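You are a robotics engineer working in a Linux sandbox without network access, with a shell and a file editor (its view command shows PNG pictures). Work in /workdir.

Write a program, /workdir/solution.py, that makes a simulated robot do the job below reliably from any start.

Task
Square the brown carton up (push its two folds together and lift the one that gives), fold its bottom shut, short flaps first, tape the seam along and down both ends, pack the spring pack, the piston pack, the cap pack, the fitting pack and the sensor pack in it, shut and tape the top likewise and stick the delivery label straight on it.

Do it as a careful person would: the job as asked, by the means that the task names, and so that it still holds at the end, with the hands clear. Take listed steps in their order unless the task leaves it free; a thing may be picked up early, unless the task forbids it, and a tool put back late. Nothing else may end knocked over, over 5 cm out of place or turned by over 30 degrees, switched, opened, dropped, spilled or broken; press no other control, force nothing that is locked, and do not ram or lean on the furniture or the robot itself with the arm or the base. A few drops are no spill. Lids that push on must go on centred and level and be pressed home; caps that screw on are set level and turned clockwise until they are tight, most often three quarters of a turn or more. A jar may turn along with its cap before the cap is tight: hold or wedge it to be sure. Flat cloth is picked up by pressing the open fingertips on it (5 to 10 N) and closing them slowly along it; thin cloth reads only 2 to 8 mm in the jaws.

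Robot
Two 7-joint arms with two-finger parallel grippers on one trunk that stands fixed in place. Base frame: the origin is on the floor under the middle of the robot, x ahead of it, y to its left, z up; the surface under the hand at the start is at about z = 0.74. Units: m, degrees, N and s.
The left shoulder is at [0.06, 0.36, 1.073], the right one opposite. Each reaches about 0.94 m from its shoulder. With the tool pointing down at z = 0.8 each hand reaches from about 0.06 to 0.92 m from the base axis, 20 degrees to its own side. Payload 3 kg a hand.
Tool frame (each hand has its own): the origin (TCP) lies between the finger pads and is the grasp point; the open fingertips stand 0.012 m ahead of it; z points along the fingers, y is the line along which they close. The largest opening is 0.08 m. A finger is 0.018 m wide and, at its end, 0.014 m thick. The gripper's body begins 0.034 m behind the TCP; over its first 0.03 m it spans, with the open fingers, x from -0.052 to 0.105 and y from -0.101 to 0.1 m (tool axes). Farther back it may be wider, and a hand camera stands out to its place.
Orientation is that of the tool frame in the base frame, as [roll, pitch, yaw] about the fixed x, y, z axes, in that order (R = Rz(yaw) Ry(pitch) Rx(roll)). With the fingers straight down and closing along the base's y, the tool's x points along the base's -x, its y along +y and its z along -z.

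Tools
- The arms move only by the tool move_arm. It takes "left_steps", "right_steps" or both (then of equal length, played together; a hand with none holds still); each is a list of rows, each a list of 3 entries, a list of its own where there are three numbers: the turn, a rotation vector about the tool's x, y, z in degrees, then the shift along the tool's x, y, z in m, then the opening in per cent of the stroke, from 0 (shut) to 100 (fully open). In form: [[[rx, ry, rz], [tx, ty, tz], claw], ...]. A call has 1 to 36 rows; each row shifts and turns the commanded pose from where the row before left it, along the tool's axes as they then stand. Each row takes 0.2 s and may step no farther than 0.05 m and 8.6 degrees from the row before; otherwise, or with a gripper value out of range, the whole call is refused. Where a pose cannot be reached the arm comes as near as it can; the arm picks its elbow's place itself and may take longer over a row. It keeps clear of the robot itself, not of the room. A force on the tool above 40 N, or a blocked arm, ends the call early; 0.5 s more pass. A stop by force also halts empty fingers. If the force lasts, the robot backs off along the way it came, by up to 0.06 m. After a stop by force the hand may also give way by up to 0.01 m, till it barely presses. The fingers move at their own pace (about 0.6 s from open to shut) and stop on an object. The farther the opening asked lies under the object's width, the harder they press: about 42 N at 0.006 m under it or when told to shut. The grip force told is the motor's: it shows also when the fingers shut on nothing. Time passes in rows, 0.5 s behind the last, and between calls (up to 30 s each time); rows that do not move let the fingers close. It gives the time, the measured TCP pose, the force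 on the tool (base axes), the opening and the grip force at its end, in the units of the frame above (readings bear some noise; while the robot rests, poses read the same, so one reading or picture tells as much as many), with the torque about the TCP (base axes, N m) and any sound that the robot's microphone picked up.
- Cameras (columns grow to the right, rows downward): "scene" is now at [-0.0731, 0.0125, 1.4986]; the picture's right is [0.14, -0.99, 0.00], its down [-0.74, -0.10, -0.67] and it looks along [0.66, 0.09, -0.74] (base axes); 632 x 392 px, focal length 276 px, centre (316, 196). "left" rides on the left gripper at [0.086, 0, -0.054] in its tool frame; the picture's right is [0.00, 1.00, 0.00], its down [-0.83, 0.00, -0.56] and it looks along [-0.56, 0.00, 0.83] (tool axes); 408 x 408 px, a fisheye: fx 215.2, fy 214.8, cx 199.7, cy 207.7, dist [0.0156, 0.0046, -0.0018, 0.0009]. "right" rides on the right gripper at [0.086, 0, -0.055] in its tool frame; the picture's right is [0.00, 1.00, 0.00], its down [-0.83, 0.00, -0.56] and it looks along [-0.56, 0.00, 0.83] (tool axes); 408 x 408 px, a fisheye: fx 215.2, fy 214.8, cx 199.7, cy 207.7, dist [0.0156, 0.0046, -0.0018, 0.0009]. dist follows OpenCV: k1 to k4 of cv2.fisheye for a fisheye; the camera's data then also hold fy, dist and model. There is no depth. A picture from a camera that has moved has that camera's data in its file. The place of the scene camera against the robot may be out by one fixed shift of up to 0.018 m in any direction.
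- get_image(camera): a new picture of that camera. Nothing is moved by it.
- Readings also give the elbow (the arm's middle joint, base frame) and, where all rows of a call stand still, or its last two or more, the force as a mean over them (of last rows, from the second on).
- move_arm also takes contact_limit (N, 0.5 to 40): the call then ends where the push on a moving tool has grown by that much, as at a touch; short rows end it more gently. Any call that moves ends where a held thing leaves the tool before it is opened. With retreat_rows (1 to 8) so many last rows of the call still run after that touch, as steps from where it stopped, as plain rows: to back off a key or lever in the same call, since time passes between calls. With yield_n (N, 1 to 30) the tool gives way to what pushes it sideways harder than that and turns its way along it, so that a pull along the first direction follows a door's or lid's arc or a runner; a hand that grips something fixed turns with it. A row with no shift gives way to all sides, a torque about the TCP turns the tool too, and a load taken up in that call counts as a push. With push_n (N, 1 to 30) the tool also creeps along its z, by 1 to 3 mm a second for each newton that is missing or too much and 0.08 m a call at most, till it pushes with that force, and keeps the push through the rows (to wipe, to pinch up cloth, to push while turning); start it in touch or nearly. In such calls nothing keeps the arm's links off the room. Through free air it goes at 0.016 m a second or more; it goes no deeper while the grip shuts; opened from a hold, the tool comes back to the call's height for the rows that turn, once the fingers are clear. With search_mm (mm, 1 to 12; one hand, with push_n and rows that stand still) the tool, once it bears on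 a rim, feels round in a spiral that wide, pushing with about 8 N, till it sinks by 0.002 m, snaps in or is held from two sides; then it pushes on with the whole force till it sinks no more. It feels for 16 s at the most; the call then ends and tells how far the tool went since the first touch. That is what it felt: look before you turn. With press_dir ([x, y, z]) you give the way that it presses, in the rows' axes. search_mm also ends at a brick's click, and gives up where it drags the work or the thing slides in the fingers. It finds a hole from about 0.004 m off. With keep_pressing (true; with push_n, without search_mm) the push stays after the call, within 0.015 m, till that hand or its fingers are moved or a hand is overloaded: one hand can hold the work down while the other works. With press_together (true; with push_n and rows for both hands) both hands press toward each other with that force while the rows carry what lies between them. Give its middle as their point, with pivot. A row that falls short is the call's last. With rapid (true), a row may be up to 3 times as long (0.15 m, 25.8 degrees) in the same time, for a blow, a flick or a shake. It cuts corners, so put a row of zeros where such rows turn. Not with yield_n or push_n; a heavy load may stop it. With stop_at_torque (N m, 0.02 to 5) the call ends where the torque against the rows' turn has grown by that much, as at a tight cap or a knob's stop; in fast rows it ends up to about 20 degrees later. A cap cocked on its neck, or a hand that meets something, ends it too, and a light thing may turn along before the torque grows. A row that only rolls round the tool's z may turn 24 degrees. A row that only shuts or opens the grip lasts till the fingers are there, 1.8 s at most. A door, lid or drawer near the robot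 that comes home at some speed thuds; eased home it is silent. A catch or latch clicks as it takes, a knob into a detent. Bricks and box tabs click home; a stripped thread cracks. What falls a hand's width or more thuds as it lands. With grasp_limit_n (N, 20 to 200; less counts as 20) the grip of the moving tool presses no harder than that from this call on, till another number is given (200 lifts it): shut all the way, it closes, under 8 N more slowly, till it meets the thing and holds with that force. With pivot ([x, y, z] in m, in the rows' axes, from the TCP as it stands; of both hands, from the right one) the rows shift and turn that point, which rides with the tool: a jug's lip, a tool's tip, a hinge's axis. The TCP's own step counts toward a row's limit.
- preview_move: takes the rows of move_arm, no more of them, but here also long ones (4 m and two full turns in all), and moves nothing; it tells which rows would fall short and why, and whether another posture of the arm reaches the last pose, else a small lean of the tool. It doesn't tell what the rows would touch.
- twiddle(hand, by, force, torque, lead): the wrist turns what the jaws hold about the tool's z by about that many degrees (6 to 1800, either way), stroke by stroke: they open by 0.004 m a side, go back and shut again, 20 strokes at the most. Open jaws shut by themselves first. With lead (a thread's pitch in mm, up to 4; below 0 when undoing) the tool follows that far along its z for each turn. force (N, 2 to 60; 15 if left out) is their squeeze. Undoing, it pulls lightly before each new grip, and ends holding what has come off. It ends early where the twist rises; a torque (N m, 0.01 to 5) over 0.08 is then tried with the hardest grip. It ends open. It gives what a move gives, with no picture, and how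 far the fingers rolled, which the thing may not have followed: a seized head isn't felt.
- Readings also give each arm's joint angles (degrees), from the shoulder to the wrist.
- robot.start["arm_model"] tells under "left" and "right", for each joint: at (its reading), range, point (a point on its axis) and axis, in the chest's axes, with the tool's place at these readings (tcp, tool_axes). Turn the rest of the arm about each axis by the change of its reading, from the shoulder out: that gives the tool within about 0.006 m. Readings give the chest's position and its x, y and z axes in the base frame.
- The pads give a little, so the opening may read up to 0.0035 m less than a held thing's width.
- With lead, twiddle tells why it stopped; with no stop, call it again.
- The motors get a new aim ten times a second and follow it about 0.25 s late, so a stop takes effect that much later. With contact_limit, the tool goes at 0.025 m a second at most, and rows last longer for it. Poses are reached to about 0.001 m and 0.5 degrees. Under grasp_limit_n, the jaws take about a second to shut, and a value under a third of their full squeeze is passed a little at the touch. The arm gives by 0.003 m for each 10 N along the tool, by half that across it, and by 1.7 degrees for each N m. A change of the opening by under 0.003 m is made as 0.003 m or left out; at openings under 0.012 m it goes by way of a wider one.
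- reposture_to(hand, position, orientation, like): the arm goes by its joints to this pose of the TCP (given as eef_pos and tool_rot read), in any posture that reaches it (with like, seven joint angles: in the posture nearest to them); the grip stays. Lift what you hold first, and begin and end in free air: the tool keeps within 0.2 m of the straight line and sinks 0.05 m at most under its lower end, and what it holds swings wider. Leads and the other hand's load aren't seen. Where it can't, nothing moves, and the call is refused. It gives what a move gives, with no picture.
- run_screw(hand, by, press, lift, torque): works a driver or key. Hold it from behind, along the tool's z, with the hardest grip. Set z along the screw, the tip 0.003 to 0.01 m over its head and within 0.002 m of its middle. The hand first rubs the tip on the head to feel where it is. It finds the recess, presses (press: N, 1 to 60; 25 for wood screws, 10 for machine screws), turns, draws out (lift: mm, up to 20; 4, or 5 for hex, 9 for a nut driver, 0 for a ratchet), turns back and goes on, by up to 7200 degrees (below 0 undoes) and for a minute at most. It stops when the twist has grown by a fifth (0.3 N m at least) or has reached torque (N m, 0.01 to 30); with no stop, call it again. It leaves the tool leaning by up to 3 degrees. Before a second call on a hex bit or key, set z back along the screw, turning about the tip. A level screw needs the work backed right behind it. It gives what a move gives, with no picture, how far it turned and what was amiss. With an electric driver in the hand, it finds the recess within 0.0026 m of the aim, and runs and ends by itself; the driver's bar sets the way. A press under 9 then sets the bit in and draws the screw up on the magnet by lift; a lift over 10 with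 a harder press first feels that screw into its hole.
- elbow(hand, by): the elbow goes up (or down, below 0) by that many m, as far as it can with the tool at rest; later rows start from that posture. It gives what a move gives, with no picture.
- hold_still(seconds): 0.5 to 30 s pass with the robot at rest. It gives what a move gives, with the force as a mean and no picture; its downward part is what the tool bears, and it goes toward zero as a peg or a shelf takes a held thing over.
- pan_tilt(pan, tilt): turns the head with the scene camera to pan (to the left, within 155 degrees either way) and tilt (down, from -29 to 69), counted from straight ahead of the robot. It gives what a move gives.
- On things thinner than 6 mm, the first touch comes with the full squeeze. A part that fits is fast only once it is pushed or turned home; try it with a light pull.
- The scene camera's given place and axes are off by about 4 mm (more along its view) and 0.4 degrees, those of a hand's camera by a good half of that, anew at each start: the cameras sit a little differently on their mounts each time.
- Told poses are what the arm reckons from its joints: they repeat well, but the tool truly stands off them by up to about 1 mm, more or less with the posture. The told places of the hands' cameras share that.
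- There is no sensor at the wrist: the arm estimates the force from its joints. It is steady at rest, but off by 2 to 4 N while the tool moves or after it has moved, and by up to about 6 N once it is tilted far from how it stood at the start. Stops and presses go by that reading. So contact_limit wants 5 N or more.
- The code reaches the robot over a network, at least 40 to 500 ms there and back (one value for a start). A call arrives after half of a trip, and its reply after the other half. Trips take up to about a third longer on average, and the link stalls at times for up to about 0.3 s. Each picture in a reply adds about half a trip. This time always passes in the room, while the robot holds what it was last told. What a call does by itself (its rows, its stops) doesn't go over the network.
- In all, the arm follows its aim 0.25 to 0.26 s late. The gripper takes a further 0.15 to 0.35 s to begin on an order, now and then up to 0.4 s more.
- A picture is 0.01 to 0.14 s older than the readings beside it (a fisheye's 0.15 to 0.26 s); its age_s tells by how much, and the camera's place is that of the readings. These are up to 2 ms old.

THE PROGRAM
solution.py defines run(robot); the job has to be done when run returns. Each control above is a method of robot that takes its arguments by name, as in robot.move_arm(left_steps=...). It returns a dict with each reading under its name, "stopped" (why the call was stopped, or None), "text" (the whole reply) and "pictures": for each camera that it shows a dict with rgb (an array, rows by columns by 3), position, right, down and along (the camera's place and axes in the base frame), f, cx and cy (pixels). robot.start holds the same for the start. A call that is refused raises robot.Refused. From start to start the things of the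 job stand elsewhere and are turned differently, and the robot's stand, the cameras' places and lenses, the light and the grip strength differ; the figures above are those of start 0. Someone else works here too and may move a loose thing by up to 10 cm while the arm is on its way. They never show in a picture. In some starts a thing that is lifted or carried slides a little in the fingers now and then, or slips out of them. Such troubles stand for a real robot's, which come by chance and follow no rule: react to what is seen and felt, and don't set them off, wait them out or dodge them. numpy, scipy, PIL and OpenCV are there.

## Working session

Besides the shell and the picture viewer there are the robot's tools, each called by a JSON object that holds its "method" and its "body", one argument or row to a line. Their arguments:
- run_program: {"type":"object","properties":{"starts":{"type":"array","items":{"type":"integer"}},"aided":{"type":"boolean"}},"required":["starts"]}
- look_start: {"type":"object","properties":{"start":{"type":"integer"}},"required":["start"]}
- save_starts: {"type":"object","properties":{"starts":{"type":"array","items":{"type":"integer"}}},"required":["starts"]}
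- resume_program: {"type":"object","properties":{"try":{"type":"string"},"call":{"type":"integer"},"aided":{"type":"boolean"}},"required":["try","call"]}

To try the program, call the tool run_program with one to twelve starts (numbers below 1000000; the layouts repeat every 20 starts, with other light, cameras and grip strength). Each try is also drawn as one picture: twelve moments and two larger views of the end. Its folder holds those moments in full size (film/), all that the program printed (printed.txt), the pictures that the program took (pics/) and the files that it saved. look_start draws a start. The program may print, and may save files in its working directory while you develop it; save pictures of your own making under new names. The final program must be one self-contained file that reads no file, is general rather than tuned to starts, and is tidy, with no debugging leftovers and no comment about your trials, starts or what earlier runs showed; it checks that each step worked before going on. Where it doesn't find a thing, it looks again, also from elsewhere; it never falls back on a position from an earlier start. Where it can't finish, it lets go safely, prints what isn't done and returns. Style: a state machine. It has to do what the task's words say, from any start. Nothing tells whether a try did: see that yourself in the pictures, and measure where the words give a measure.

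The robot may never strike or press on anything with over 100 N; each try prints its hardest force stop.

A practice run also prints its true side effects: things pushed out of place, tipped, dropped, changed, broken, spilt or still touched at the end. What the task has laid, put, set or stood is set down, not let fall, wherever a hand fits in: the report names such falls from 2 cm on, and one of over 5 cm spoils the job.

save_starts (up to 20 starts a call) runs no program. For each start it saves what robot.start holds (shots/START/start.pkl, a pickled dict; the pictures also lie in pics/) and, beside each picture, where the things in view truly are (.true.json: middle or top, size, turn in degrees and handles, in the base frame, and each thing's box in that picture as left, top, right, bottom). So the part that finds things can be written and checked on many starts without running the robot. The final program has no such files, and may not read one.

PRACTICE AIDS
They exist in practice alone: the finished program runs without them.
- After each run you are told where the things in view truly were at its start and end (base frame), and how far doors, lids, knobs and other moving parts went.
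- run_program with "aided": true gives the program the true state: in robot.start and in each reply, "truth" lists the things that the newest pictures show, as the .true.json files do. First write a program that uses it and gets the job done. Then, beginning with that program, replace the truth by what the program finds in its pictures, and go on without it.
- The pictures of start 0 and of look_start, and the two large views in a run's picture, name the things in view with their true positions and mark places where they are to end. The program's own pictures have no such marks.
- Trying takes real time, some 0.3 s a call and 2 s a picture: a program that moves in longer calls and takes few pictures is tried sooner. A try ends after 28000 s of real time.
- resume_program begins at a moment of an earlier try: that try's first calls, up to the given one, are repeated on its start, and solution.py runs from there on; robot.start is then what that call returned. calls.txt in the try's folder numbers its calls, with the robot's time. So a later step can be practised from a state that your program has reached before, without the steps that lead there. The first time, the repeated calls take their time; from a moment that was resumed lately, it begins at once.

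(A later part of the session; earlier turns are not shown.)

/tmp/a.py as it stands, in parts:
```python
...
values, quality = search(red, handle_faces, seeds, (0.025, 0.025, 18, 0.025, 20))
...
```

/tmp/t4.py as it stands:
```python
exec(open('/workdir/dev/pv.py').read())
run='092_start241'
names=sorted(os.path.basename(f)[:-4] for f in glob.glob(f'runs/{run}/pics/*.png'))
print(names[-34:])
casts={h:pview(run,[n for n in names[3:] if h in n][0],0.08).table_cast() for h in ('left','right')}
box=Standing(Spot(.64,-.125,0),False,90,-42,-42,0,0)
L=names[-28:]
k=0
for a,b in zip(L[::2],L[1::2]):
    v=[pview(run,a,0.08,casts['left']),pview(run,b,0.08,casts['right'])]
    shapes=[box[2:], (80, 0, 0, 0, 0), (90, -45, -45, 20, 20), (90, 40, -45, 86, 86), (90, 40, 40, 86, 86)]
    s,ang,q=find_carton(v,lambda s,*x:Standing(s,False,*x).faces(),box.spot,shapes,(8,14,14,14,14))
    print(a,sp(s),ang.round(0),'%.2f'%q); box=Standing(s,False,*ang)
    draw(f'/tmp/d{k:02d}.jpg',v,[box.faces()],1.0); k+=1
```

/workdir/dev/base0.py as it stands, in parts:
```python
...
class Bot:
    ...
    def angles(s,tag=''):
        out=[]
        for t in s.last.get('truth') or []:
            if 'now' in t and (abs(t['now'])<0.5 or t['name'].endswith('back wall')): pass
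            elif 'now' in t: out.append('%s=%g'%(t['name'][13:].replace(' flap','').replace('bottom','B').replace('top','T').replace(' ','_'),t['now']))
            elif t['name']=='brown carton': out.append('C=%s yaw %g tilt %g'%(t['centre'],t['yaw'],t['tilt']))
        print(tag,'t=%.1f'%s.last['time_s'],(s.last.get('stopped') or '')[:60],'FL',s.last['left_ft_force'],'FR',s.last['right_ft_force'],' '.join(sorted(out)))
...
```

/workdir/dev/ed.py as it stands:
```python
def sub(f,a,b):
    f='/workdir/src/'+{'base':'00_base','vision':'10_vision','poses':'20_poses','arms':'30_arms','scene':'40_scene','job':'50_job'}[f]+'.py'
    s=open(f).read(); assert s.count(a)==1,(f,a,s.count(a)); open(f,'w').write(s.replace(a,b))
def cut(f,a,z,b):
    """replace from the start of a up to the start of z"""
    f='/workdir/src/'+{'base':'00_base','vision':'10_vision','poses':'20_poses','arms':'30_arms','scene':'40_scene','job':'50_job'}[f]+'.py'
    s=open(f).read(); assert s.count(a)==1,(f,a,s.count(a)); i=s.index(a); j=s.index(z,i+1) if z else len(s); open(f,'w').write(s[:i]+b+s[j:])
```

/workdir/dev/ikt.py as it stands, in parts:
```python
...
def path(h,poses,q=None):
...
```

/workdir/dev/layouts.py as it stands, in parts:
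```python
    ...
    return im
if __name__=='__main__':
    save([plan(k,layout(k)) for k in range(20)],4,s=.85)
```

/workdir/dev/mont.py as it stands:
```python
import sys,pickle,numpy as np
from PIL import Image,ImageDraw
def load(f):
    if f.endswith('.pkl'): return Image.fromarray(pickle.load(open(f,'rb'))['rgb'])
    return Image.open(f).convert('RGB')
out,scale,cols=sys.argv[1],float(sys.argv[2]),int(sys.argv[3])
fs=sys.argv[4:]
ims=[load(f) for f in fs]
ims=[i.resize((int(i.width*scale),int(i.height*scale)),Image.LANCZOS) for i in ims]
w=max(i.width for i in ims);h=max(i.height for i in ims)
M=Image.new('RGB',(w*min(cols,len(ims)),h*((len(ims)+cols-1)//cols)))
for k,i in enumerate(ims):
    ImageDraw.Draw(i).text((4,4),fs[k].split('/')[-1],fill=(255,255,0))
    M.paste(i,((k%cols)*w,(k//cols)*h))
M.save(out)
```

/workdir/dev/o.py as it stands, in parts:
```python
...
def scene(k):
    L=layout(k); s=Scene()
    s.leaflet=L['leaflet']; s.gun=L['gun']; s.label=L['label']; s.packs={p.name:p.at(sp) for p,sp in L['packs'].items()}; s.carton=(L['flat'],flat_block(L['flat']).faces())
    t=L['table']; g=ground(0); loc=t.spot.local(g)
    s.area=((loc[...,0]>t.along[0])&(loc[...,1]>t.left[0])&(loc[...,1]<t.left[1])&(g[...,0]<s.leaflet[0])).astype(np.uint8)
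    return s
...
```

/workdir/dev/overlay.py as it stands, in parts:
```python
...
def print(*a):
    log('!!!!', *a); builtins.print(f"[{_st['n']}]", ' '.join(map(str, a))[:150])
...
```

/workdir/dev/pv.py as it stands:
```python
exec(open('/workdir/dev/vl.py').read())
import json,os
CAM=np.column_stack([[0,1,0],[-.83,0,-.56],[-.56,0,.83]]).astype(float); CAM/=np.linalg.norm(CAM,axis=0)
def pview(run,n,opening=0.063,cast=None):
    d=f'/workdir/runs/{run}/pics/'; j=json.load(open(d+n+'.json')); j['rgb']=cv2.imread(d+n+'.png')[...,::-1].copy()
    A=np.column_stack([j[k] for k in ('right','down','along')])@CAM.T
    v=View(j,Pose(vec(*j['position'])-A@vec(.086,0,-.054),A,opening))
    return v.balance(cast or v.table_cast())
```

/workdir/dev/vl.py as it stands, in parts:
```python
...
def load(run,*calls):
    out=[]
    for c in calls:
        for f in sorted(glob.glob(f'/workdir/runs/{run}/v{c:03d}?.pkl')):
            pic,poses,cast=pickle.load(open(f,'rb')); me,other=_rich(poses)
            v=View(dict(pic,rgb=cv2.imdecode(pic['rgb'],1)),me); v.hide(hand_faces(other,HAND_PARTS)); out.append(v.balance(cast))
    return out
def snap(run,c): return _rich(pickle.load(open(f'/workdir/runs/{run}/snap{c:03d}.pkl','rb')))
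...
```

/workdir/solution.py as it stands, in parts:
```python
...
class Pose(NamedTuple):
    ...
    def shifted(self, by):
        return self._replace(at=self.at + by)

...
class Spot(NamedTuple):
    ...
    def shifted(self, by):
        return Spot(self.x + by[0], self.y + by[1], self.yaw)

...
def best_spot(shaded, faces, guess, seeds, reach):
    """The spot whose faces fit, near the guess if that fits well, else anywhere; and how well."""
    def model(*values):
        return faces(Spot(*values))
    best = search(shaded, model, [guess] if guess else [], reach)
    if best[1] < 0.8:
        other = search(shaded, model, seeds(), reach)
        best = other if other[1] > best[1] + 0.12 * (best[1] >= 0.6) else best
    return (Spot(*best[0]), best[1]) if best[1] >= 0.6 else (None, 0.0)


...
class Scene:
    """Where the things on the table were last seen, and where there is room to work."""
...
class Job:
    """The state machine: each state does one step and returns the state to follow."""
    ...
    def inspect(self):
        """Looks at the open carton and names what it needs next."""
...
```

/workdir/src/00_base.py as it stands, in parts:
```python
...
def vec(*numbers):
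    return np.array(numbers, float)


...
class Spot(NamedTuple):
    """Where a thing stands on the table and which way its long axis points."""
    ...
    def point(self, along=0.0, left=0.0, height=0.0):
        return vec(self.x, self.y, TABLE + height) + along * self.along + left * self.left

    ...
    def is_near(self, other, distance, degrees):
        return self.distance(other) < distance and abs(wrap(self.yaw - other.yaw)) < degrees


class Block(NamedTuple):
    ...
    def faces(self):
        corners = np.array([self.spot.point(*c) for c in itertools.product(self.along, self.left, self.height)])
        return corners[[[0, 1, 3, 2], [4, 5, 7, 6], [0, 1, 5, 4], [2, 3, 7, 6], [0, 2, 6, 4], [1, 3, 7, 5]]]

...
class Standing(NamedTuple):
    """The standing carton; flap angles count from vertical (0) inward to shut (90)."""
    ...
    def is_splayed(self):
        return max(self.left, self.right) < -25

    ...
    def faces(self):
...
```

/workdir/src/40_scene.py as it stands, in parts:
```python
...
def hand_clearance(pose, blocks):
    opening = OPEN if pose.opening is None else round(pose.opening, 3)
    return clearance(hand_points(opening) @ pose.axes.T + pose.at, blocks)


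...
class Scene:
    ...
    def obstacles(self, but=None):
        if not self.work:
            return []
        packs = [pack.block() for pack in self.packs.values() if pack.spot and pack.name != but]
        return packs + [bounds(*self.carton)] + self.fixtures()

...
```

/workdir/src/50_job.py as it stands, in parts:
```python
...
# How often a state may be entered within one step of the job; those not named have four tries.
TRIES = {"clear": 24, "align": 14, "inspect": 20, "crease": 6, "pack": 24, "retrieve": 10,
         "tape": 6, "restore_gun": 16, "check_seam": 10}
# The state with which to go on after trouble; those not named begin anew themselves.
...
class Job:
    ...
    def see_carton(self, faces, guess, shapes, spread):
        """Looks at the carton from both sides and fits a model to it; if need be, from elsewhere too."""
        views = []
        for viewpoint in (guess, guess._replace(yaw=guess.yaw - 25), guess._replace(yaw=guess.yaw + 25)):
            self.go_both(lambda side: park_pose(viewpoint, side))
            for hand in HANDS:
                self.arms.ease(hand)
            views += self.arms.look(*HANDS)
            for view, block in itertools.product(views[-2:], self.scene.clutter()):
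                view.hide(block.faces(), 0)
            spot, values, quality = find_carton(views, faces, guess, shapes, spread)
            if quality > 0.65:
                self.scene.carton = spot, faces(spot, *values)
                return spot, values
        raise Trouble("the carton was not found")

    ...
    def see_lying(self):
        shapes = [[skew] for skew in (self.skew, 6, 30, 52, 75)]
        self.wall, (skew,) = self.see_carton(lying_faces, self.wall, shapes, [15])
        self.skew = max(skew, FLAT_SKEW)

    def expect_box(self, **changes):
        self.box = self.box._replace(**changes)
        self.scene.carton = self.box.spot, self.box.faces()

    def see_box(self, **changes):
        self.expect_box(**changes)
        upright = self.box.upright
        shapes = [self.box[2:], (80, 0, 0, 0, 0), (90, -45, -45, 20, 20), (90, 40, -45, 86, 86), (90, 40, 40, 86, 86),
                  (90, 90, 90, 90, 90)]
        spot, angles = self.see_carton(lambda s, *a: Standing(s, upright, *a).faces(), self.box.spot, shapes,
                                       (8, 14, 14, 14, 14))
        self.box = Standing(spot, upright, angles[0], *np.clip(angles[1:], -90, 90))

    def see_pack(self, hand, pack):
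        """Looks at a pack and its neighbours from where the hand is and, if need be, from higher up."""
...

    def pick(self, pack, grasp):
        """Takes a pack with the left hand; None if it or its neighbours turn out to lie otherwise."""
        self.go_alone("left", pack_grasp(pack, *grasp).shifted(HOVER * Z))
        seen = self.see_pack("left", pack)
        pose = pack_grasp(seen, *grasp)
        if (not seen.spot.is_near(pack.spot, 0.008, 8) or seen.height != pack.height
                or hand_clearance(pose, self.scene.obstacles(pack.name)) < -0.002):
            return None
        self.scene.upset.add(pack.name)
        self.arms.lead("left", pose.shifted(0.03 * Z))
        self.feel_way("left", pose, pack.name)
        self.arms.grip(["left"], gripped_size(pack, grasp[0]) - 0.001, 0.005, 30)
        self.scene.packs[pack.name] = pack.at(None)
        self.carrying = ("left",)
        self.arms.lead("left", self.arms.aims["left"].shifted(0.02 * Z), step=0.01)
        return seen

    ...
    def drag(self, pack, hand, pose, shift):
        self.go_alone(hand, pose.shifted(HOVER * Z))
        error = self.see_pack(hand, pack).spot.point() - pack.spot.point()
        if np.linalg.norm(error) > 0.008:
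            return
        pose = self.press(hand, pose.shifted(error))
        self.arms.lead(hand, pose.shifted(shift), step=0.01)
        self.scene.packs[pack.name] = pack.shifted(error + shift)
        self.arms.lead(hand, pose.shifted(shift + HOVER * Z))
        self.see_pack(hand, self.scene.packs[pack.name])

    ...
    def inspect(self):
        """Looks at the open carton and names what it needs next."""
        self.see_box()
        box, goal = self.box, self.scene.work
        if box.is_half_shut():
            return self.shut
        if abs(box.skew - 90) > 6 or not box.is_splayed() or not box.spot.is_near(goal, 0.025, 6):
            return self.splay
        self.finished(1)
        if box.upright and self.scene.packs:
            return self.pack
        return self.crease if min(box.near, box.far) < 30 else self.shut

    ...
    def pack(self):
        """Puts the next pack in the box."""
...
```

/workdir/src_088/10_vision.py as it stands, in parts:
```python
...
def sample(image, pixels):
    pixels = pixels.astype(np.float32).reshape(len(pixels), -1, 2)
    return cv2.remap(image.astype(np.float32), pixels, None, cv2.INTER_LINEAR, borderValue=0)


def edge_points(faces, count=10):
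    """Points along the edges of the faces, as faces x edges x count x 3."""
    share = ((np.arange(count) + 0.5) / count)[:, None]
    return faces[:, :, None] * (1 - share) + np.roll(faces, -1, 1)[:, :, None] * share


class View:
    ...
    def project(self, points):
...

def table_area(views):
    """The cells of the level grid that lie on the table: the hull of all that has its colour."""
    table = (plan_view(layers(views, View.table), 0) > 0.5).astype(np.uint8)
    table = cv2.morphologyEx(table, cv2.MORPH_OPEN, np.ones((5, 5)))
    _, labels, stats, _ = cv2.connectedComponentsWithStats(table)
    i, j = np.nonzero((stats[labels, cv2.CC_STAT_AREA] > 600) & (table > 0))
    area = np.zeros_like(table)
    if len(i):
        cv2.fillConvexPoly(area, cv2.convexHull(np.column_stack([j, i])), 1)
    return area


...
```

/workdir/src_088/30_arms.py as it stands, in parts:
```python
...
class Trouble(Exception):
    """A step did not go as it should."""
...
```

```bash
cd /workdir && python3 dev/mont.py /tmp/m.jpg 1 2 /tmp/d03.jpg /tmp/d04.jpg /tmp/d06.jpg /tmp/d07.jpg /tmp/d09.jpg /tmp/d11.jpg; for r in runs/088_* runs/081_*; do grep "bear_down:" $r/log.txt | grep -v "F(.*o2[12]\.[0-9]" | sed -E 's/.*R\(([0-9-]+),([0-9-]+),([0-9]+)\)(F\([^)]*\))? ?(miss[0-9]+)?.*/\3\4\5/' | tr '\n' ' '; echo " ${r:5}"; done
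```

```text
914F(-1,1,8)miss3 909F(-3,-0,4) 908F(-4,-1,12)miss4 907F(-4,-0,11)miss4 1122 832F(-2,1,5) 829F(-3,1,7) 829F(-5,1,14)miss4 1041  088_start212
914F(1,-2,9)miss3 910F(3,0,6) 907F(0,-1,10)miss3 906F(-1,-2,11)miss3 834F(2,0,5) 832F(1,-0,10)miss4 831F(-1,1,12)miss5  088_start213
914F(-1,2,10)miss3 910F(0,1,8) 907F(-3,1,12)miss3 906F(-4,-1,14)miss3 1126 1122 834F(-2,0,9)miss3 833F(-2,2,14)miss4 832F(-0,2,16)miss5 1047 1043  088_start214
914F(-5,-2,7)miss4 910F(-2,-3,4) 908F(-5,-2,7)miss3 907F(-6,-2,10)miss4 835F(0,-1,6)miss3 834F(-1,-0,10)miss5 833F(-1,-0,10)miss5  088_start215
915F(-3,0,12)miss3 912F(-3,-0,9)miss2 908F(-2,-1,9)miss2 908F(-3,-1,12)miss4 834F(-2,-1,7)miss2 833F(-4,0,12)miss4 832F(-4,1,13)miss5  088_start216
915F(2,-1,7)miss4 911F(1,-2,5)miss3 908F(1,-1,5)miss3 907F(1,-1,9)miss4 834F(2,-1,6)miss3 833F(1,-0,9)miss5 833F(2,1,11)miss5  088_start217
915F(-1,-1,12)miss4 911F(-2,-2,8) 908F(-2,-2,10)miss2 907F(-3,-2,13)miss4 1125 1121 835F(0,-2,6)miss2 832F(-0,-3,9)miss4 832F(-2,-3,12)miss5  088_start218
914F(-1,2,5)miss4 911F(3,2,3)miss2 908F(-0,2,8)miss3 908F(-0,2,10)miss4 1124miss4 834miss2 833F(-1,2,7)miss4 832F(-2,2,9)miss5  088_start219
916F(2,0,9)miss4 914F(1,0,10)miss4 911F(0,1,5)miss2 908F(-0,0,8)miss3 908F(-2,0,11)miss4 1119 836F(0,1,8)miss4 836F(1,2,13)miss5 1046 1040  088_start222
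915F(0,0,11)miss4 912F(1,-2,6)miss2 909F(0,0,9)miss3 907F(-1,0,12)miss4 1125 1121 834F(2,0,7)miss3 834F(2,1,12)miss5 1046  088_start224
916F(-1,2,9)miss4 913F(-1,1,6)miss3 910F(-2,1,5) 908F(-3,1,11)miss4  088_start225
916F(-4,1,11)miss4 914F(-3,1,8)miss4 911F(-4,1,6)miss3 908F(-6,2,7)miss3 907F(-6,2,11)miss4 835F(-6,0,5)miss3 834F(-5,1,10)miss5 833F(-6,1,12)miss5  088_start231
915F(-1,-2,9)miss5 914F(-1,-1,9)miss4 910F(1,-2,4)miss2 907F(-2,-1,8)miss4 836F(0,-2,4)miss3 833F(2,-2,3)miss3 830F(-0,-2,4)miss3 829F(0,-2,7)miss4 1040  081_start103
915F(-4,0,11)miss4 912F(-4,1,8)miss3 908F(-3,0,8)miss3 908F(-4,-0,13)miss4 835F(-3,0,6)miss3 832F(-5,0,9)miss3 832F(-7,0,15)miss5 1044  081_start108
916F(-1,-0,11)miss4 914F(-2,1,9)miss3 910F(-2,-0,6)miss2 908F(-2,2,8)miss3 908F(1,2,9)miss5 1122 835F(1,-2,10)miss4 835F(-1,-2,14)miss5  081_start121
912F(1,-3,6) 908F(1,-3,4)miss2 906F(-1,-2,10)miss4 1117 834F(-1,0,6)miss3 833F(-0,2,12)miss5 832F(1,0,11)miss5 1038miss2  081_start82
912F(1,0,4) 908F(1,0,5) 907F(-1,-2,9)miss3 1117miss3 834F(2,-1,4) 829F(1,-1,4) 829F(1,-1,10)miss4 1039  081_start85
914F(-0,-2,8)miss4 910F(0,-3,5)miss2 908F(-0,-3,8)miss3 907F(-0,-3,10)miss4 834F(1,-2,3)miss2 833F(1,-2,10)miss5 1039miss3  081_start86
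914F(-2,1,13)miss4 910F(-0,-0,7)miss2 908F(-2,-1,10)miss4 907F(-3,-0,12)miss4 1126 1123 1119 834F(-0,3,11)miss3 834F(-3,4,17)miss5 1044 1041  081_start87
916F(-1,-1,8)miss4 914F(-1,-1,9)miss4 912F(-1,-1,5)miss3 908F(-2,-1,6)miss3 908F(-3,-1,11)miss4 1120 834F(-1,-2,4) 832F(-0,1,10)miss4 832F(-1,1,13)miss5 1041  081_start92
915F(-0,-0,8)miss4 911F(0,0,7)miss3 908F(1,0,7)miss3 907F(-0,-0,11)miss4 1123miss2 836F(-2,-1,11)miss4 836F(-3,-2,13)miss6  081_start94
914F(0,-1,5)miss4 911miss2 908F(-2,-1,5)miss3 908F(-3,-1,8)miss5 1117 833 830F(-1,0,6)miss3 830F(-5,-0,14)miss5 1038miss3  081_start96
914F(-1,1,7)miss4 910F(-2,2,4)miss2 908F(-2,-0,8)miss3 907F(-2,-0,9)miss4 1119 834F(-1,2,6) 833F(-0,2,12)miss4 832F(0,2,14)miss5 1038  081_start98
916F(-2,0,9)miss4 913F(-2,-1,10)miss3 911F(-1,-1,6)miss3 908F(-2,-2,8)miss3 907F(-3,-2,11)miss4 1126 1122 835F(1,0,6)miss2 833F(-1,0,12)miss4 833F(-2,0,14)miss5 1047 1043 1047  081_start99
```

View /tmp/m.jpg

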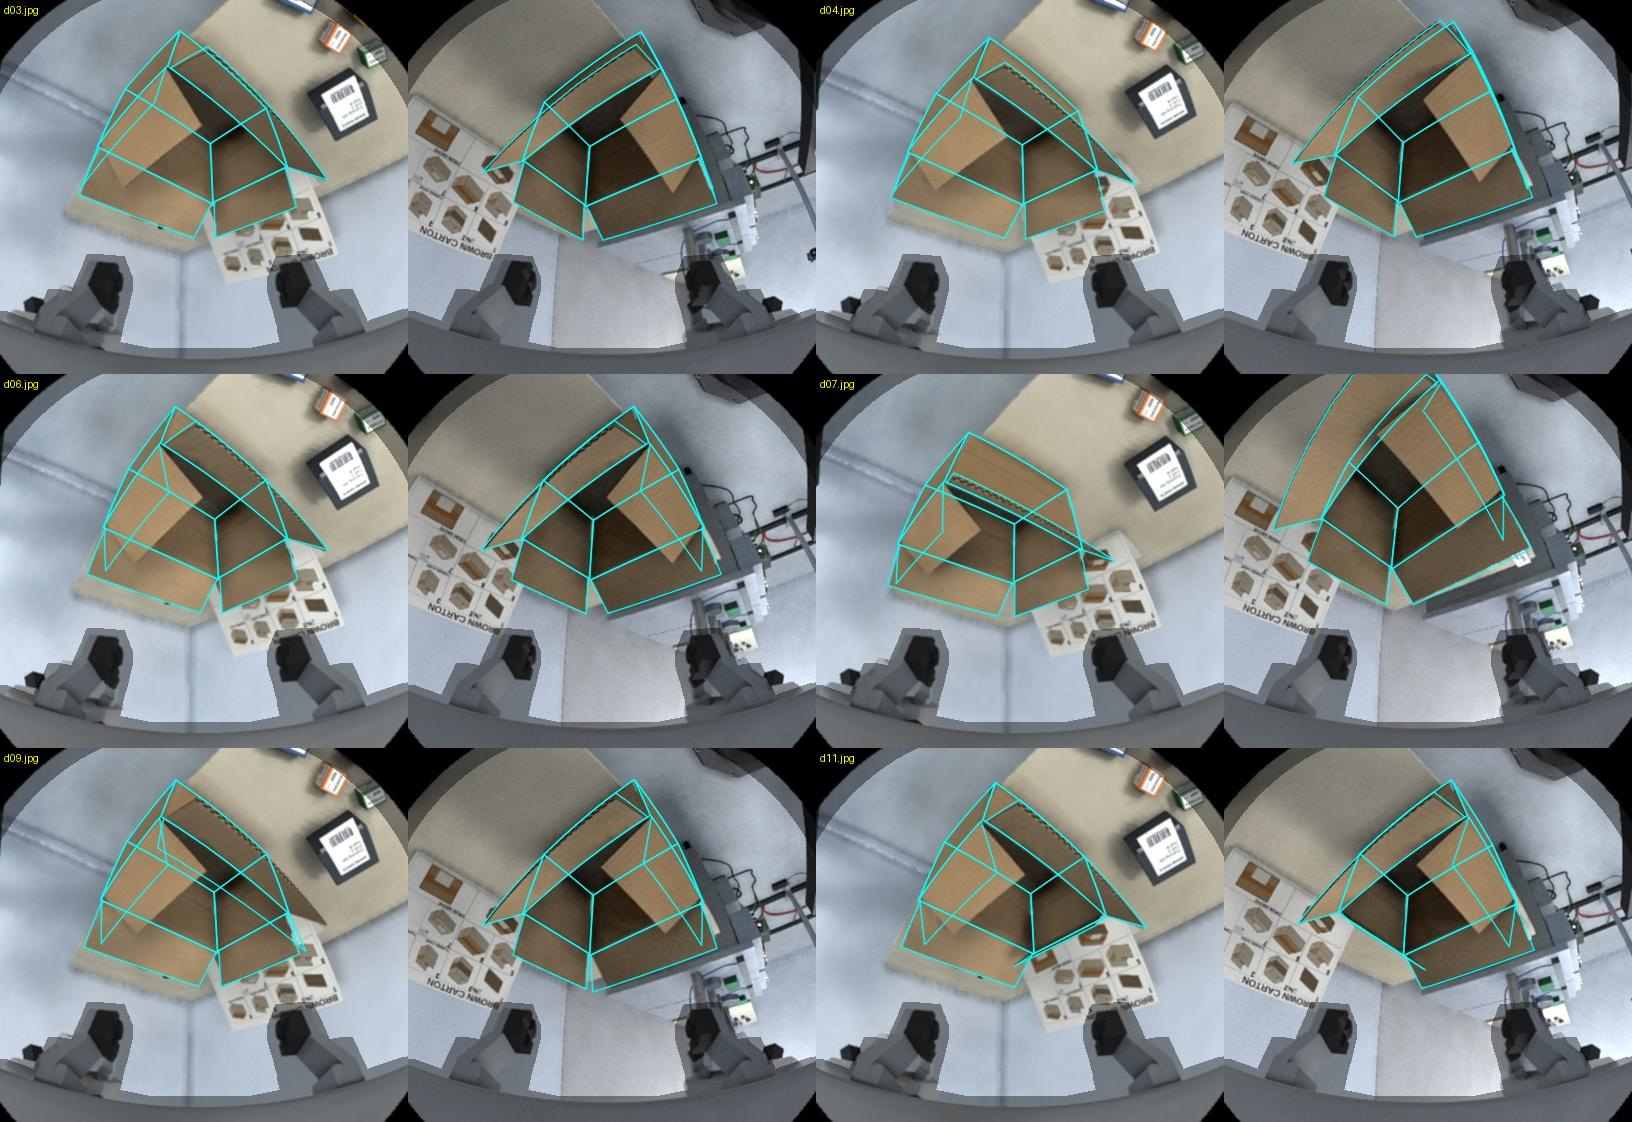

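```bash
cd /workdir && cat > /tmp/mk.py <<'E'
exec(open('/workdir/dev/vl.py').read())
import re,os
D=[]
for d in sorted(glob.glob('runs/088_*')+glob.glob('runs/081_*')+glob.glob('runs/083_*')+glob.glob('runs/078_*')):
    run=os.path.basename(d); L=open(d+'/log.txt').read().split('\n'); n=0; tr={}; up=False; st=''
    for l in L:
        if l.startswith('===='): st=l.split()[1]
        if st=='turn_over': up=True
        m=re.match(r'(\d+) ',l)
        if m: n=int(m[1])
        for k,v in re.findall(r'C_(\w+)=(-?\d+)',l): tr[k]=int(v)
        m=re.match(r'   SEE carton \((\d+),(-?\d+)\)y(\S+) \((.*,.*)\) q(\S+)',l)
        if m and st=='inspect':
            ang=[float(x) for x in m[4].split(',')]
            if max(ang[1:3])>-25: continue
            D.append((run,n,up,(int(m[1])/1000,int(m[2])/1000,float(m[3])),ang,[tr.get(k,0) for k in (('right_T','left_T') if up else ('left_B','right_B'))]))
pickle.dump(D,open('/tmp/D.pkl','wb')); print(len(D))
E
python3 /tmp/mk.py; cat > /tmp/t5.py <<'E'
exec(open('/workdir/dev/pv.py').read())
ANG=np.arange(-15,91,3)
def scores(views,box,name):
    out=[]
    for angle in ANG:
        flap=box._replace(**{name:angle}).faces()[{'far':4,'near':8}[name]]
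        pts=edge_points(flap[None],16)[0,1:]
        s=[]
        for view in views:
            px=view.project(pts); t=np.gradient(px,axis=1); nrm=t[...,::-1]*vec(1,-1)/(np.linalg.norm(t,axis=-1,keepdims=True)+1e-9)
            lines=(px[:,:,None]+np.arange(-4,4.1,1)[:,None]*nrm[:,:,None]).reshape(-1,9,2)
            l=sample(view.light,lines).reshape(3,16,9); w=sample(view.warm,lines).reshape(3,16,9)
            g=np.minimum(abs(l[...,4:]-l[...,:-4])+abs(w[...,4:]-w[...,:-4]),CL)
            s.append(g.mean(1).max(-1))
        out.append(s)
    return np.array(out)
CL=0.4
if __name__=='__main__':
    D=pickle.load(open('/tmp/D.pkl','rb'))[int(sys.argv[1])::2]; R=[]
    for run,n,up,s,ang,true in D:
        v=load(run,n); box=Standing(Spot(*s),up,*ang)
        R.append((run,n,up,ang,true,[scores(v,box,k) for k in ('near','far')]))
    pickle.dump(R,open(f'/tmp/R{sys.argv[1]}.pkl','wb'))
E
time (python3 /tmp/t5.py 0 & python3 /tmp/t5.py 1; wait); cat > /tmp/t6.py <<'E'
import pickle,numpy as np
R=pickle.load(open('/tmp/R0.pkl','rb'))+pickle.load(open('/tmp/R1.pkl','rb')); ANG=np.arange(-15,91,3)
for W in ((0,1,0),(1,1,1),(1,2,1)):
  for k,name in enumerate(('near','far')):
    err=[];mar=[]
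    for run,n,up,ang,true,S in R:
        s=(S[k]@np.array(W)/sum(W)).mean(1); a=ANG[s.argmax()]; err.append(a-true[k])
        wrong=(ANG>=25)!=(true[k]>=25); mar.append(s[abs(ANG-true[k])<8].max()-s[wrong].max())
        if mar[-1]<0.02 and W==(1,2,1): print('   ',run,n,up,name,true[k],a,ang[3+k],round(mar[-1],3))
    err=np.array(err); print(W,name,len(err),'bad',(abs(err)>10).sum(),np.percentile(err,[0,5,50,95,100]),np.percentile(mar,[0,5,50]).round(3))
E
python3 /tmp/t6.py | head -60
```

```text
270
(0, 1, 0) near 270 bad 21 [-3.   0.   0.  43.1 46. ] [0.011 0.072 0.161]
(0, 1, 0) far 270 bad 2 [-12.  -6.   0.   3.   6.] [0.051 0.126 0.183]
(1, 1, 1) near 270 bad 1 [-48.   0.   0.   4.   6.] [-0.002  0.049  0.095]
(1, 1, 1) far 270 bad 0 [-4. -3.  0.  3.  6.] [0.047 0.076 0.124]
    081_start96 360 True near 45 48 43.9 0.008
(1, 2, 1) near 270 bad 0 [-3.  0.  0.  5.  7.] [0.008 0.061 0.115]
(1, 2, 1) far 270 bad 0 [-6. -3.  0.  3.  6.] [0.068 0.102 0.15 ]
real	0m20.486s
user	0m36.752s
sys	0m2.586s
```

```bash
cd /workdir && cp -r src src_092 && cat > /tmp/e3.py <<'E'
import sys; sys.path.insert(0,'dev')
from ed import *
sub('vision','''def table_area(views):''','''def short_flap_angle(views, box, name):
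    """The angle at which the edges of the near or the far flap stand out most; the outline hardly shows them."""
    def contrast(angle):
        flap = box._replace(**{name: angle}).faces()[8 if name == "near" else 4]
        total = 0.0
        for view in views:
            pixels = view.project(edge_points(flap[None], 16)[0, 1:])
            normal = np.gradient(pixels, axis=1)[..., ::-1] * vec(1, -1)
            normal /= np.linalg.norm(normal, axis=-1, keepdims=True) + 1e-9
            lines = (pixels[:, :, None] + np.arange(-4, 5)[:, None] * normal[:, :, None]).reshape(-1, 9, 2)
            shades = [sample(shade, lines).reshape(3, 16, 9) for shade in (view.light, view.warm)]
            steps = sum(abs(shade[..., 4:] - shade[..., :-4]) for shade in shades)
            total += np.minimum(steps, 0.4).mean(1).max(1) @ (1, 2, 1)
        return total
    return max(range(-15, 91, 3), key=contrast)


def table_area(views):''')
sub('job','''        """Looks at the carton from both sides and fits a model to it; if need be, from elsewhere too."""''',
'''        """Fits a model to views of the carton from both sides and, if need be, from elsewhere; returns these too."""''')
sub('job','''                return spot, values
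        raise Trouble("the carton''','''                return spot, values, views
        raise Trouble("the carton''')
sub('job','self.wall, (skew,) = self.see_carton','self.wall, (skew,), _ = self.see_carton')
sub('job','''        spot, angles = self.see_carton(lambda s, *a: Standing(s, upright, *a).faces(), self.box.spot, shapes,
                                       (8, 14, 14, 14, 14))
        self.box = Standing(spot, upright, angles[0], *np.clip(angles[1:], -90, 90))
''','''        spot, angles, views = self.see_carton(lambda s, *a: Standing(s, upright, *a).faces(), self.box.spot, shapes,
                                              (8, 14, 14, 14, 14))
        self.box = Standing(spot, upright, angles[0], *np.clip(angles[1:], -90, 90))
        if self.box.is_splayed():
            self.expect_box(**{name: short_flap_angle(views, self.box, name) for name in ("near", "far")})
''')
sub('job','''    def pick(self, pack, grasp):''','''    def confirms(self, pack, seen, clearance=0.0):
        """Whether a last look bears a plan out; views differ a little, so the leeway grows while they don't."""
        leeway = 0.002 * (1 + self.entries["surprises"])
        agreed = (seen.spot.is_near(pack.spot, 0.008 + leeway, 8) and seen.height == pack.height
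                  and clearance > -leeway)
        self.entries["surprises"] = 0 if agreed else self.entries["surprises"] + 1
        return agreed

    def pick(self, pack, grasp):''')
sub('job','''        if (not seen.spot.is_near(pack.spot, 0.008, 8) or seen.height != pack.height
                or hand_clearance(pose, self.scene.obstacles(pack.name)) < -0.002):
''','''        if not self.confirms(pack, seen, hand_clearance(pose, self.scene.obstacles(pack.name))):
''')
sub('job','''        error = self.see_pack(hand, pack).spot.point() - pack.spot.point()
        if np.linalg.norm(error) > 0.008:
            return
''','''        seen = self.see_pack(hand, pack)
        if not self.confirms(pack, seen):
            return
        error = seen.spot.point() - pack.spot.point()
''')
sub('job','def confirms(self, pack, seen, clearance=0.0):','def confirms(self, pack, seen, room=0.0):')
sub('job','''        agreed = (seen.spot.is_near(pack.spot, 0.008 + leeway, 8) and seen.height == pack.height
                  and clearance > -leeway)''','''        agreed = seen.spot.is_near(pack.spot, 0.008 + leeway, 8) and seen.height == pack.height and room > -leeway''')
sub('job','leeway = 0.002 * (1 + self.entries["surprises"])','leeway = 0.002 + 0.001 * self.entries["surprises"]')
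sub('job','''TRIES = {"clear": 24, "align": 14, "inspect": 20, "crease": 6, "pack": 24, "retrieve": 10,
         "tape": 6, "restore_gun": 16, "check_seam": 10}''','''TRIES = {"clear": 30, "align": 14, "splay": 8, "inspect": 24, "crease": 8, "pack": 30, "retrieve": 10,
         "tape": 6, "restore_gun": 16, "check_seam": 10}''')
sub('job','''        if abs(box.skew - 90) > 6 or not box.is_splayed() or not box.spot.is_near(goal, 0.025, 6):''','''        leeway = 5 + self.entries["splay"] / 2
        if abs(box.skew - 90) > leeway or not box.is_splayed() or not box.spot.is_near(goal, 0.025, 6):''')
sub('job','leeway = 5 + self.entries["splay"] / 2','leeway = 6 + self.entries["splay"] / 2')
E
python3 /tmp/e3.py; awk 'length>120' src/*.py; sed -i 's/    print(a,sp(s),ang.round(0),.%.2f.%q); box=Standing(s,False,\*ang)/    box=Standing(s,False,*ang); t=time.time(); print(a,sp(s),ang.round(0),"%.2f"%q,[short_flap_angle(v,box,n) for n in ("near","far")],round(time.time()-t,2))/' /tmp/t4.py; python3 /tmp/t4.py | tail -14; grep -n "is_near" -A3 src/00_base.py
```

```text
242_left (642,-120)y0.1 [74.  3. -1.  0. -0.] 0.92 [0, 3] 0.09
258_left (641,-118)y-0.1 [ 88. -44. -43.   1.   1.] 0.92 [0, 0] 0.1
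269_left (640,-123)y2.7 [ 85. -43. -44.  -1.   0.] 0.91 [0, 0] 0.1
280_left (634,-122)y0.7 [ 86. -44. -43.  -0.   2.] 0.93 [48, 0] 0.11
295_left (625,-135)y-0.3 [ 83. -43. -46.   1.   1.] 0.92 [54, 3] 0.1
299_left (625,-135)y-0.5 [ 83. -44. -46.  10.   0.] 0.92 [57, 3] 0.1
313_left (639,-120)y0.1 [ 89. -45. -45.  17.  -0.] 0.93 [54, -3] 0.1
331_left (623,-176)y6.1 [ 78. -44. -45.  15.   0.] 0.92 [66, 0] 0.1
335_left (623,-176)y6.6 [ 78. -43. -46.  20.   1.] 0.94 [66, 3] 0.11
349_left (637,-118)y0.8 [ 87.  -7. -45.  16.  -1.] 0.83 [66, 0] 0.11
360_left (644,-123)y1.2 [ 86. -44. -45.  21.  48.] 0.92 [66, 48] 0.1
372_left (644,-123)y1.0 [ 86. -45. -45.  22.  48.] 0.93 [66, 48] 0.11
383_left (645,-123)y1.1 [ 86. -45. -45.  23.  48.] 0.92 [66, 48] 0.1
395_left (645,-123)y1.0 [ 86. -45. -45.  23.  48.] 0.92 [66, 48] 0.11
124:    def is_near(self, other, distance, degrees):
125-        return self.distance(other) < distance and abs(wrap(self.yaw - other.yaw)) < degrees
126-
127-
```

```bash
cd /workdir && python3 - <<'E'
import cv2,numpy as np,glob
ims=[]
for s in (240,242,243,244,245,246,247,248,249,250):
    f=sorted(glob.glob(f'runs/092_start{s}/pics/*_right.png'))
    a=cv2.imread(f[-1])[20:300,40:370]
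    a=np.clip(a*1.3,0,255).astype(np.uint8); cv2.putText(a,str(s),(5,20),0,.6,(0,255,255),2); ims.append(a)
cv2.imwrite('/tmp/m.jpg',np.vstack([np.hstack(ims[:5]),np.hstack(ims[5:])]))
E
```

```text
(no output)
```

View /tmp/m.jpg

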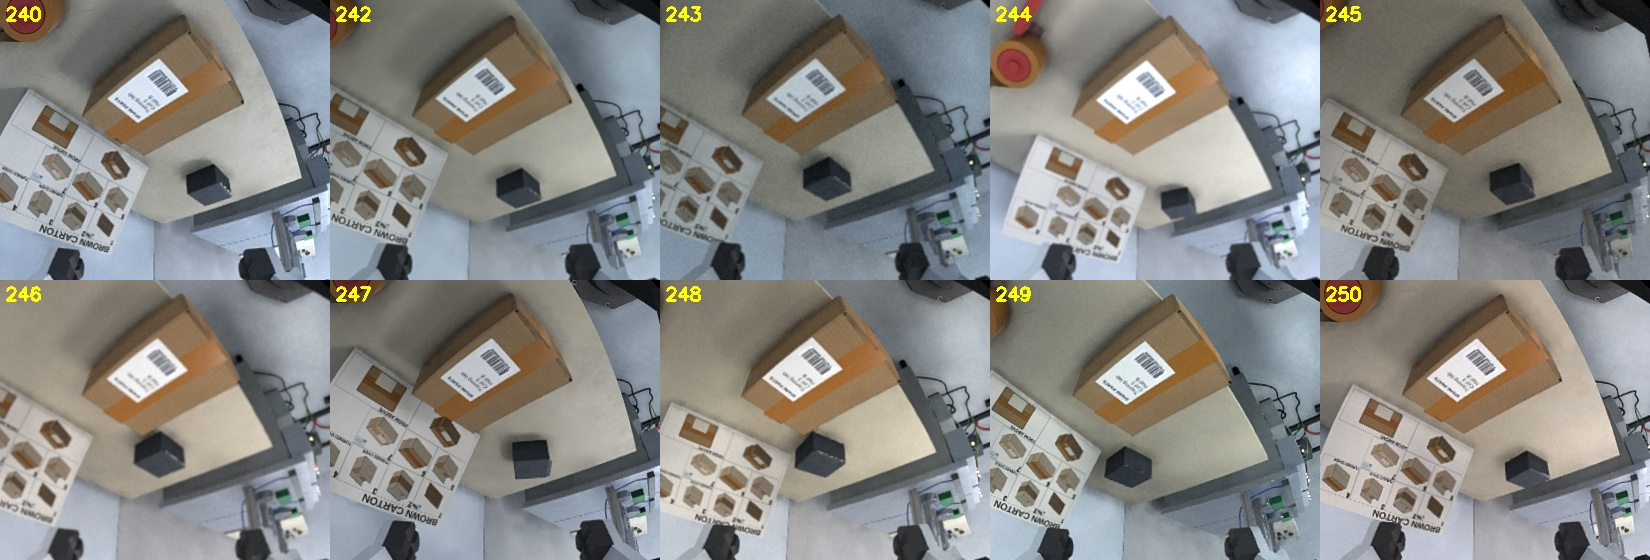

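```bash
cd /workdir && python3 - <<'E'
import glob,re,collections
Q=collections.defaultdict(list)
for d in sorted(glob.glob('runs/088_*')+glob.glob('runs/081_*')+glob.glob('runs/083_*')):
    st='';n=0
    for l in open(d+'/log.txt'):
        if l.startswith('===='): st=l.split()[1]
        m=re.match(r'(\d+) ',l)
        if m: n=m[1]
        m=re.match(r'   SEE carton \((\d+),(-?\d+)\)y(\S+) \((.*)\) q(\S+)',l)
        if m:
            Q[st].append(float(m[5])); a=[float(x) for x in m[4].split(',')]
            if st in('check_seam','turn_over','label','check_label') and min(a[1:3])<75: print(d[5:],n,st,l.strip())
import numpy as np
for k,v in Q.items(): print(k,len(v),np.percentile(v,[0,5,25,50]).round(2))
E
```

```text
081_start82 211 check_seam SEE carton (594,-204)y19.7 (86.7,49.8,51.5,86.1,86.9) q0.84
081_start86 438 check_seam SEE carton (595,-201)y20.0 (91.7,57.0,55.0,89.1,87.6) q0.99
083_start205 228 check_seam SEE carton (594,-206)y19.9 (87.6,49.5,49.0,86.4,86.6) q0.92
083_start205 269 check_seam SEE carton (587,-209)y19.6 (88.0,49.6,49.4,86.0,86.6) q0.93
083_start205 318 check_seam SEE carton (595,-207)y21.7 (88.2,49.2,49.3,85.8,84.4) q0.91
083_start211 188 check_seam SEE carton (591,-201)y20.0 (88.8,61.5,53.4,88.0,85.8) q0.92
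088_start212 403 check_seam SEE carton (557,-220)y25.3 (89.8,56.9,58.0,88.2,87.4) q0.96
088_start217 285 turn_over SEE carton (581,-176)y-1.0 (86.0,51.5,53.3,91.9,90.7) q0.80
088_start224 160 check_seam SEE carton (591,-204)y20.3 (87.3,49.3,50.1,86.0,84.5) q0.94
088_start224 211 check_seam SEE carton (586,-208)y18.5 (88.0,49.5,55.7,86.0,84.8) q0.95
align 132 [0.87 0.89 0.94 0.97]
splay 57 [0.72 0.74 0.91 0.94]
inspect 186 [0.64 0.69 0.75 0.86]
shut 50 [0.87 0.89 0.93 0.94]
tape 52 [0.85 0.9  0.93 0.95]
check_seam 63 [0.73 0.81 0.89 0.93]
turn_over 25 [0.78 0.8  0.88 0.92]
label 22 [0.81 0.83 0.92 0.98]
check_label 22 [0.81 0.81 0.91 0.94]
```

```bash
cd /workdir && python3 - <<'E'
import sys; sys.path.insert(0,'dev')
from ed import *
sub('vision','    if best[1] < 0.8:\n','    if best[1] < 0.85:\n')
E
grep -n "lag\|miss\|short_flap\|find_carton" dev/mock.py | head; ./build final; python3 - <<'E'
import re
s=open('/workdir/solution.py').read()
for n in sorted(set(re.findall(r'def (\w+)\(',s))):
    if len(re.findall(r'\b'+n+r'\b',s))<2: print('unused',n)
E
cat > /tmp/t7.py <<'E'
exec(open('/workdir/dev/vl.py').read())
class A:
    def __init__(s,v): s.v=v
    def look(s,*h): return s.v
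    def ease(s,h): pass
j=Job.__new__(Job); d=snap('088_start225',152); vars(j).update(d['job']); j.scene=Scene(); vars(j.scene).update(d['scene']); j.arms=A(load('088_start225',162)); j.go_both=lambda f:None
j.entries=collections.Counter(); print(j.inspect().__name__, j.box)
p=list(j.scene.packs.values())[0]
print(j.confirms(p,p.shifted(vec(.0105,0,0))),j.confirms(p,p.shifted(vec(.0105,0,0)),-.001),j.entries)
E
python3 /tmp/t7.py
```

```text
51:find_carton=lambda v,f,g,a,sp:(g,a[0],1); find_gun=lambda v,g:(g,1,False); find_label=lambda v,a,g:g; find_label_on=lambda v,g,h:g; tape_cover=lambda *a:[1]
crease Standing(spot=Spot(x=np.float64(0.5644840895031267), y=np.float64(-0.22541665507398195), yaw=np.float64(1.6500709916230054)), upright=False, skew=np.float64(86.99760865100495), left=np.float64(-41.58841613698117), right=np.float64(-43.53184006189874), near=0, far=45)
False True Counter({'surprises': 0})
Traceback (most recent call last):
  File "<stdin>", line 3, in <module>
  File "/workdir/dev/ed.py", line 3, in sub
    s=open(f).read(); assert s.count(a)==1,(f,a,s.count(a)); open(f,'w').write(s.replace(a,b))
                             ^^^^^^^^^^^^^
AssertionError: ('/workdir/src/10_vision.py', '    if best[1] < 0.8:\n', 2)
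```

```bash
cd /workdir && python3 - <<'E'
import sys; sys.path.insert(0,'dev')
from ed import *
sub('vision','    if best[1] < 0.8:\n        seeds = [centred','    if best[1] < 0.85:\n        seeds = [centred')
E
./build final; python3 /tmp/t7.py | cut -c1-60
```

```text
crease Standing(spot=Spot(x=np.float64(0.5640793236427423), 
False True Counter({'surprises': 0})
```

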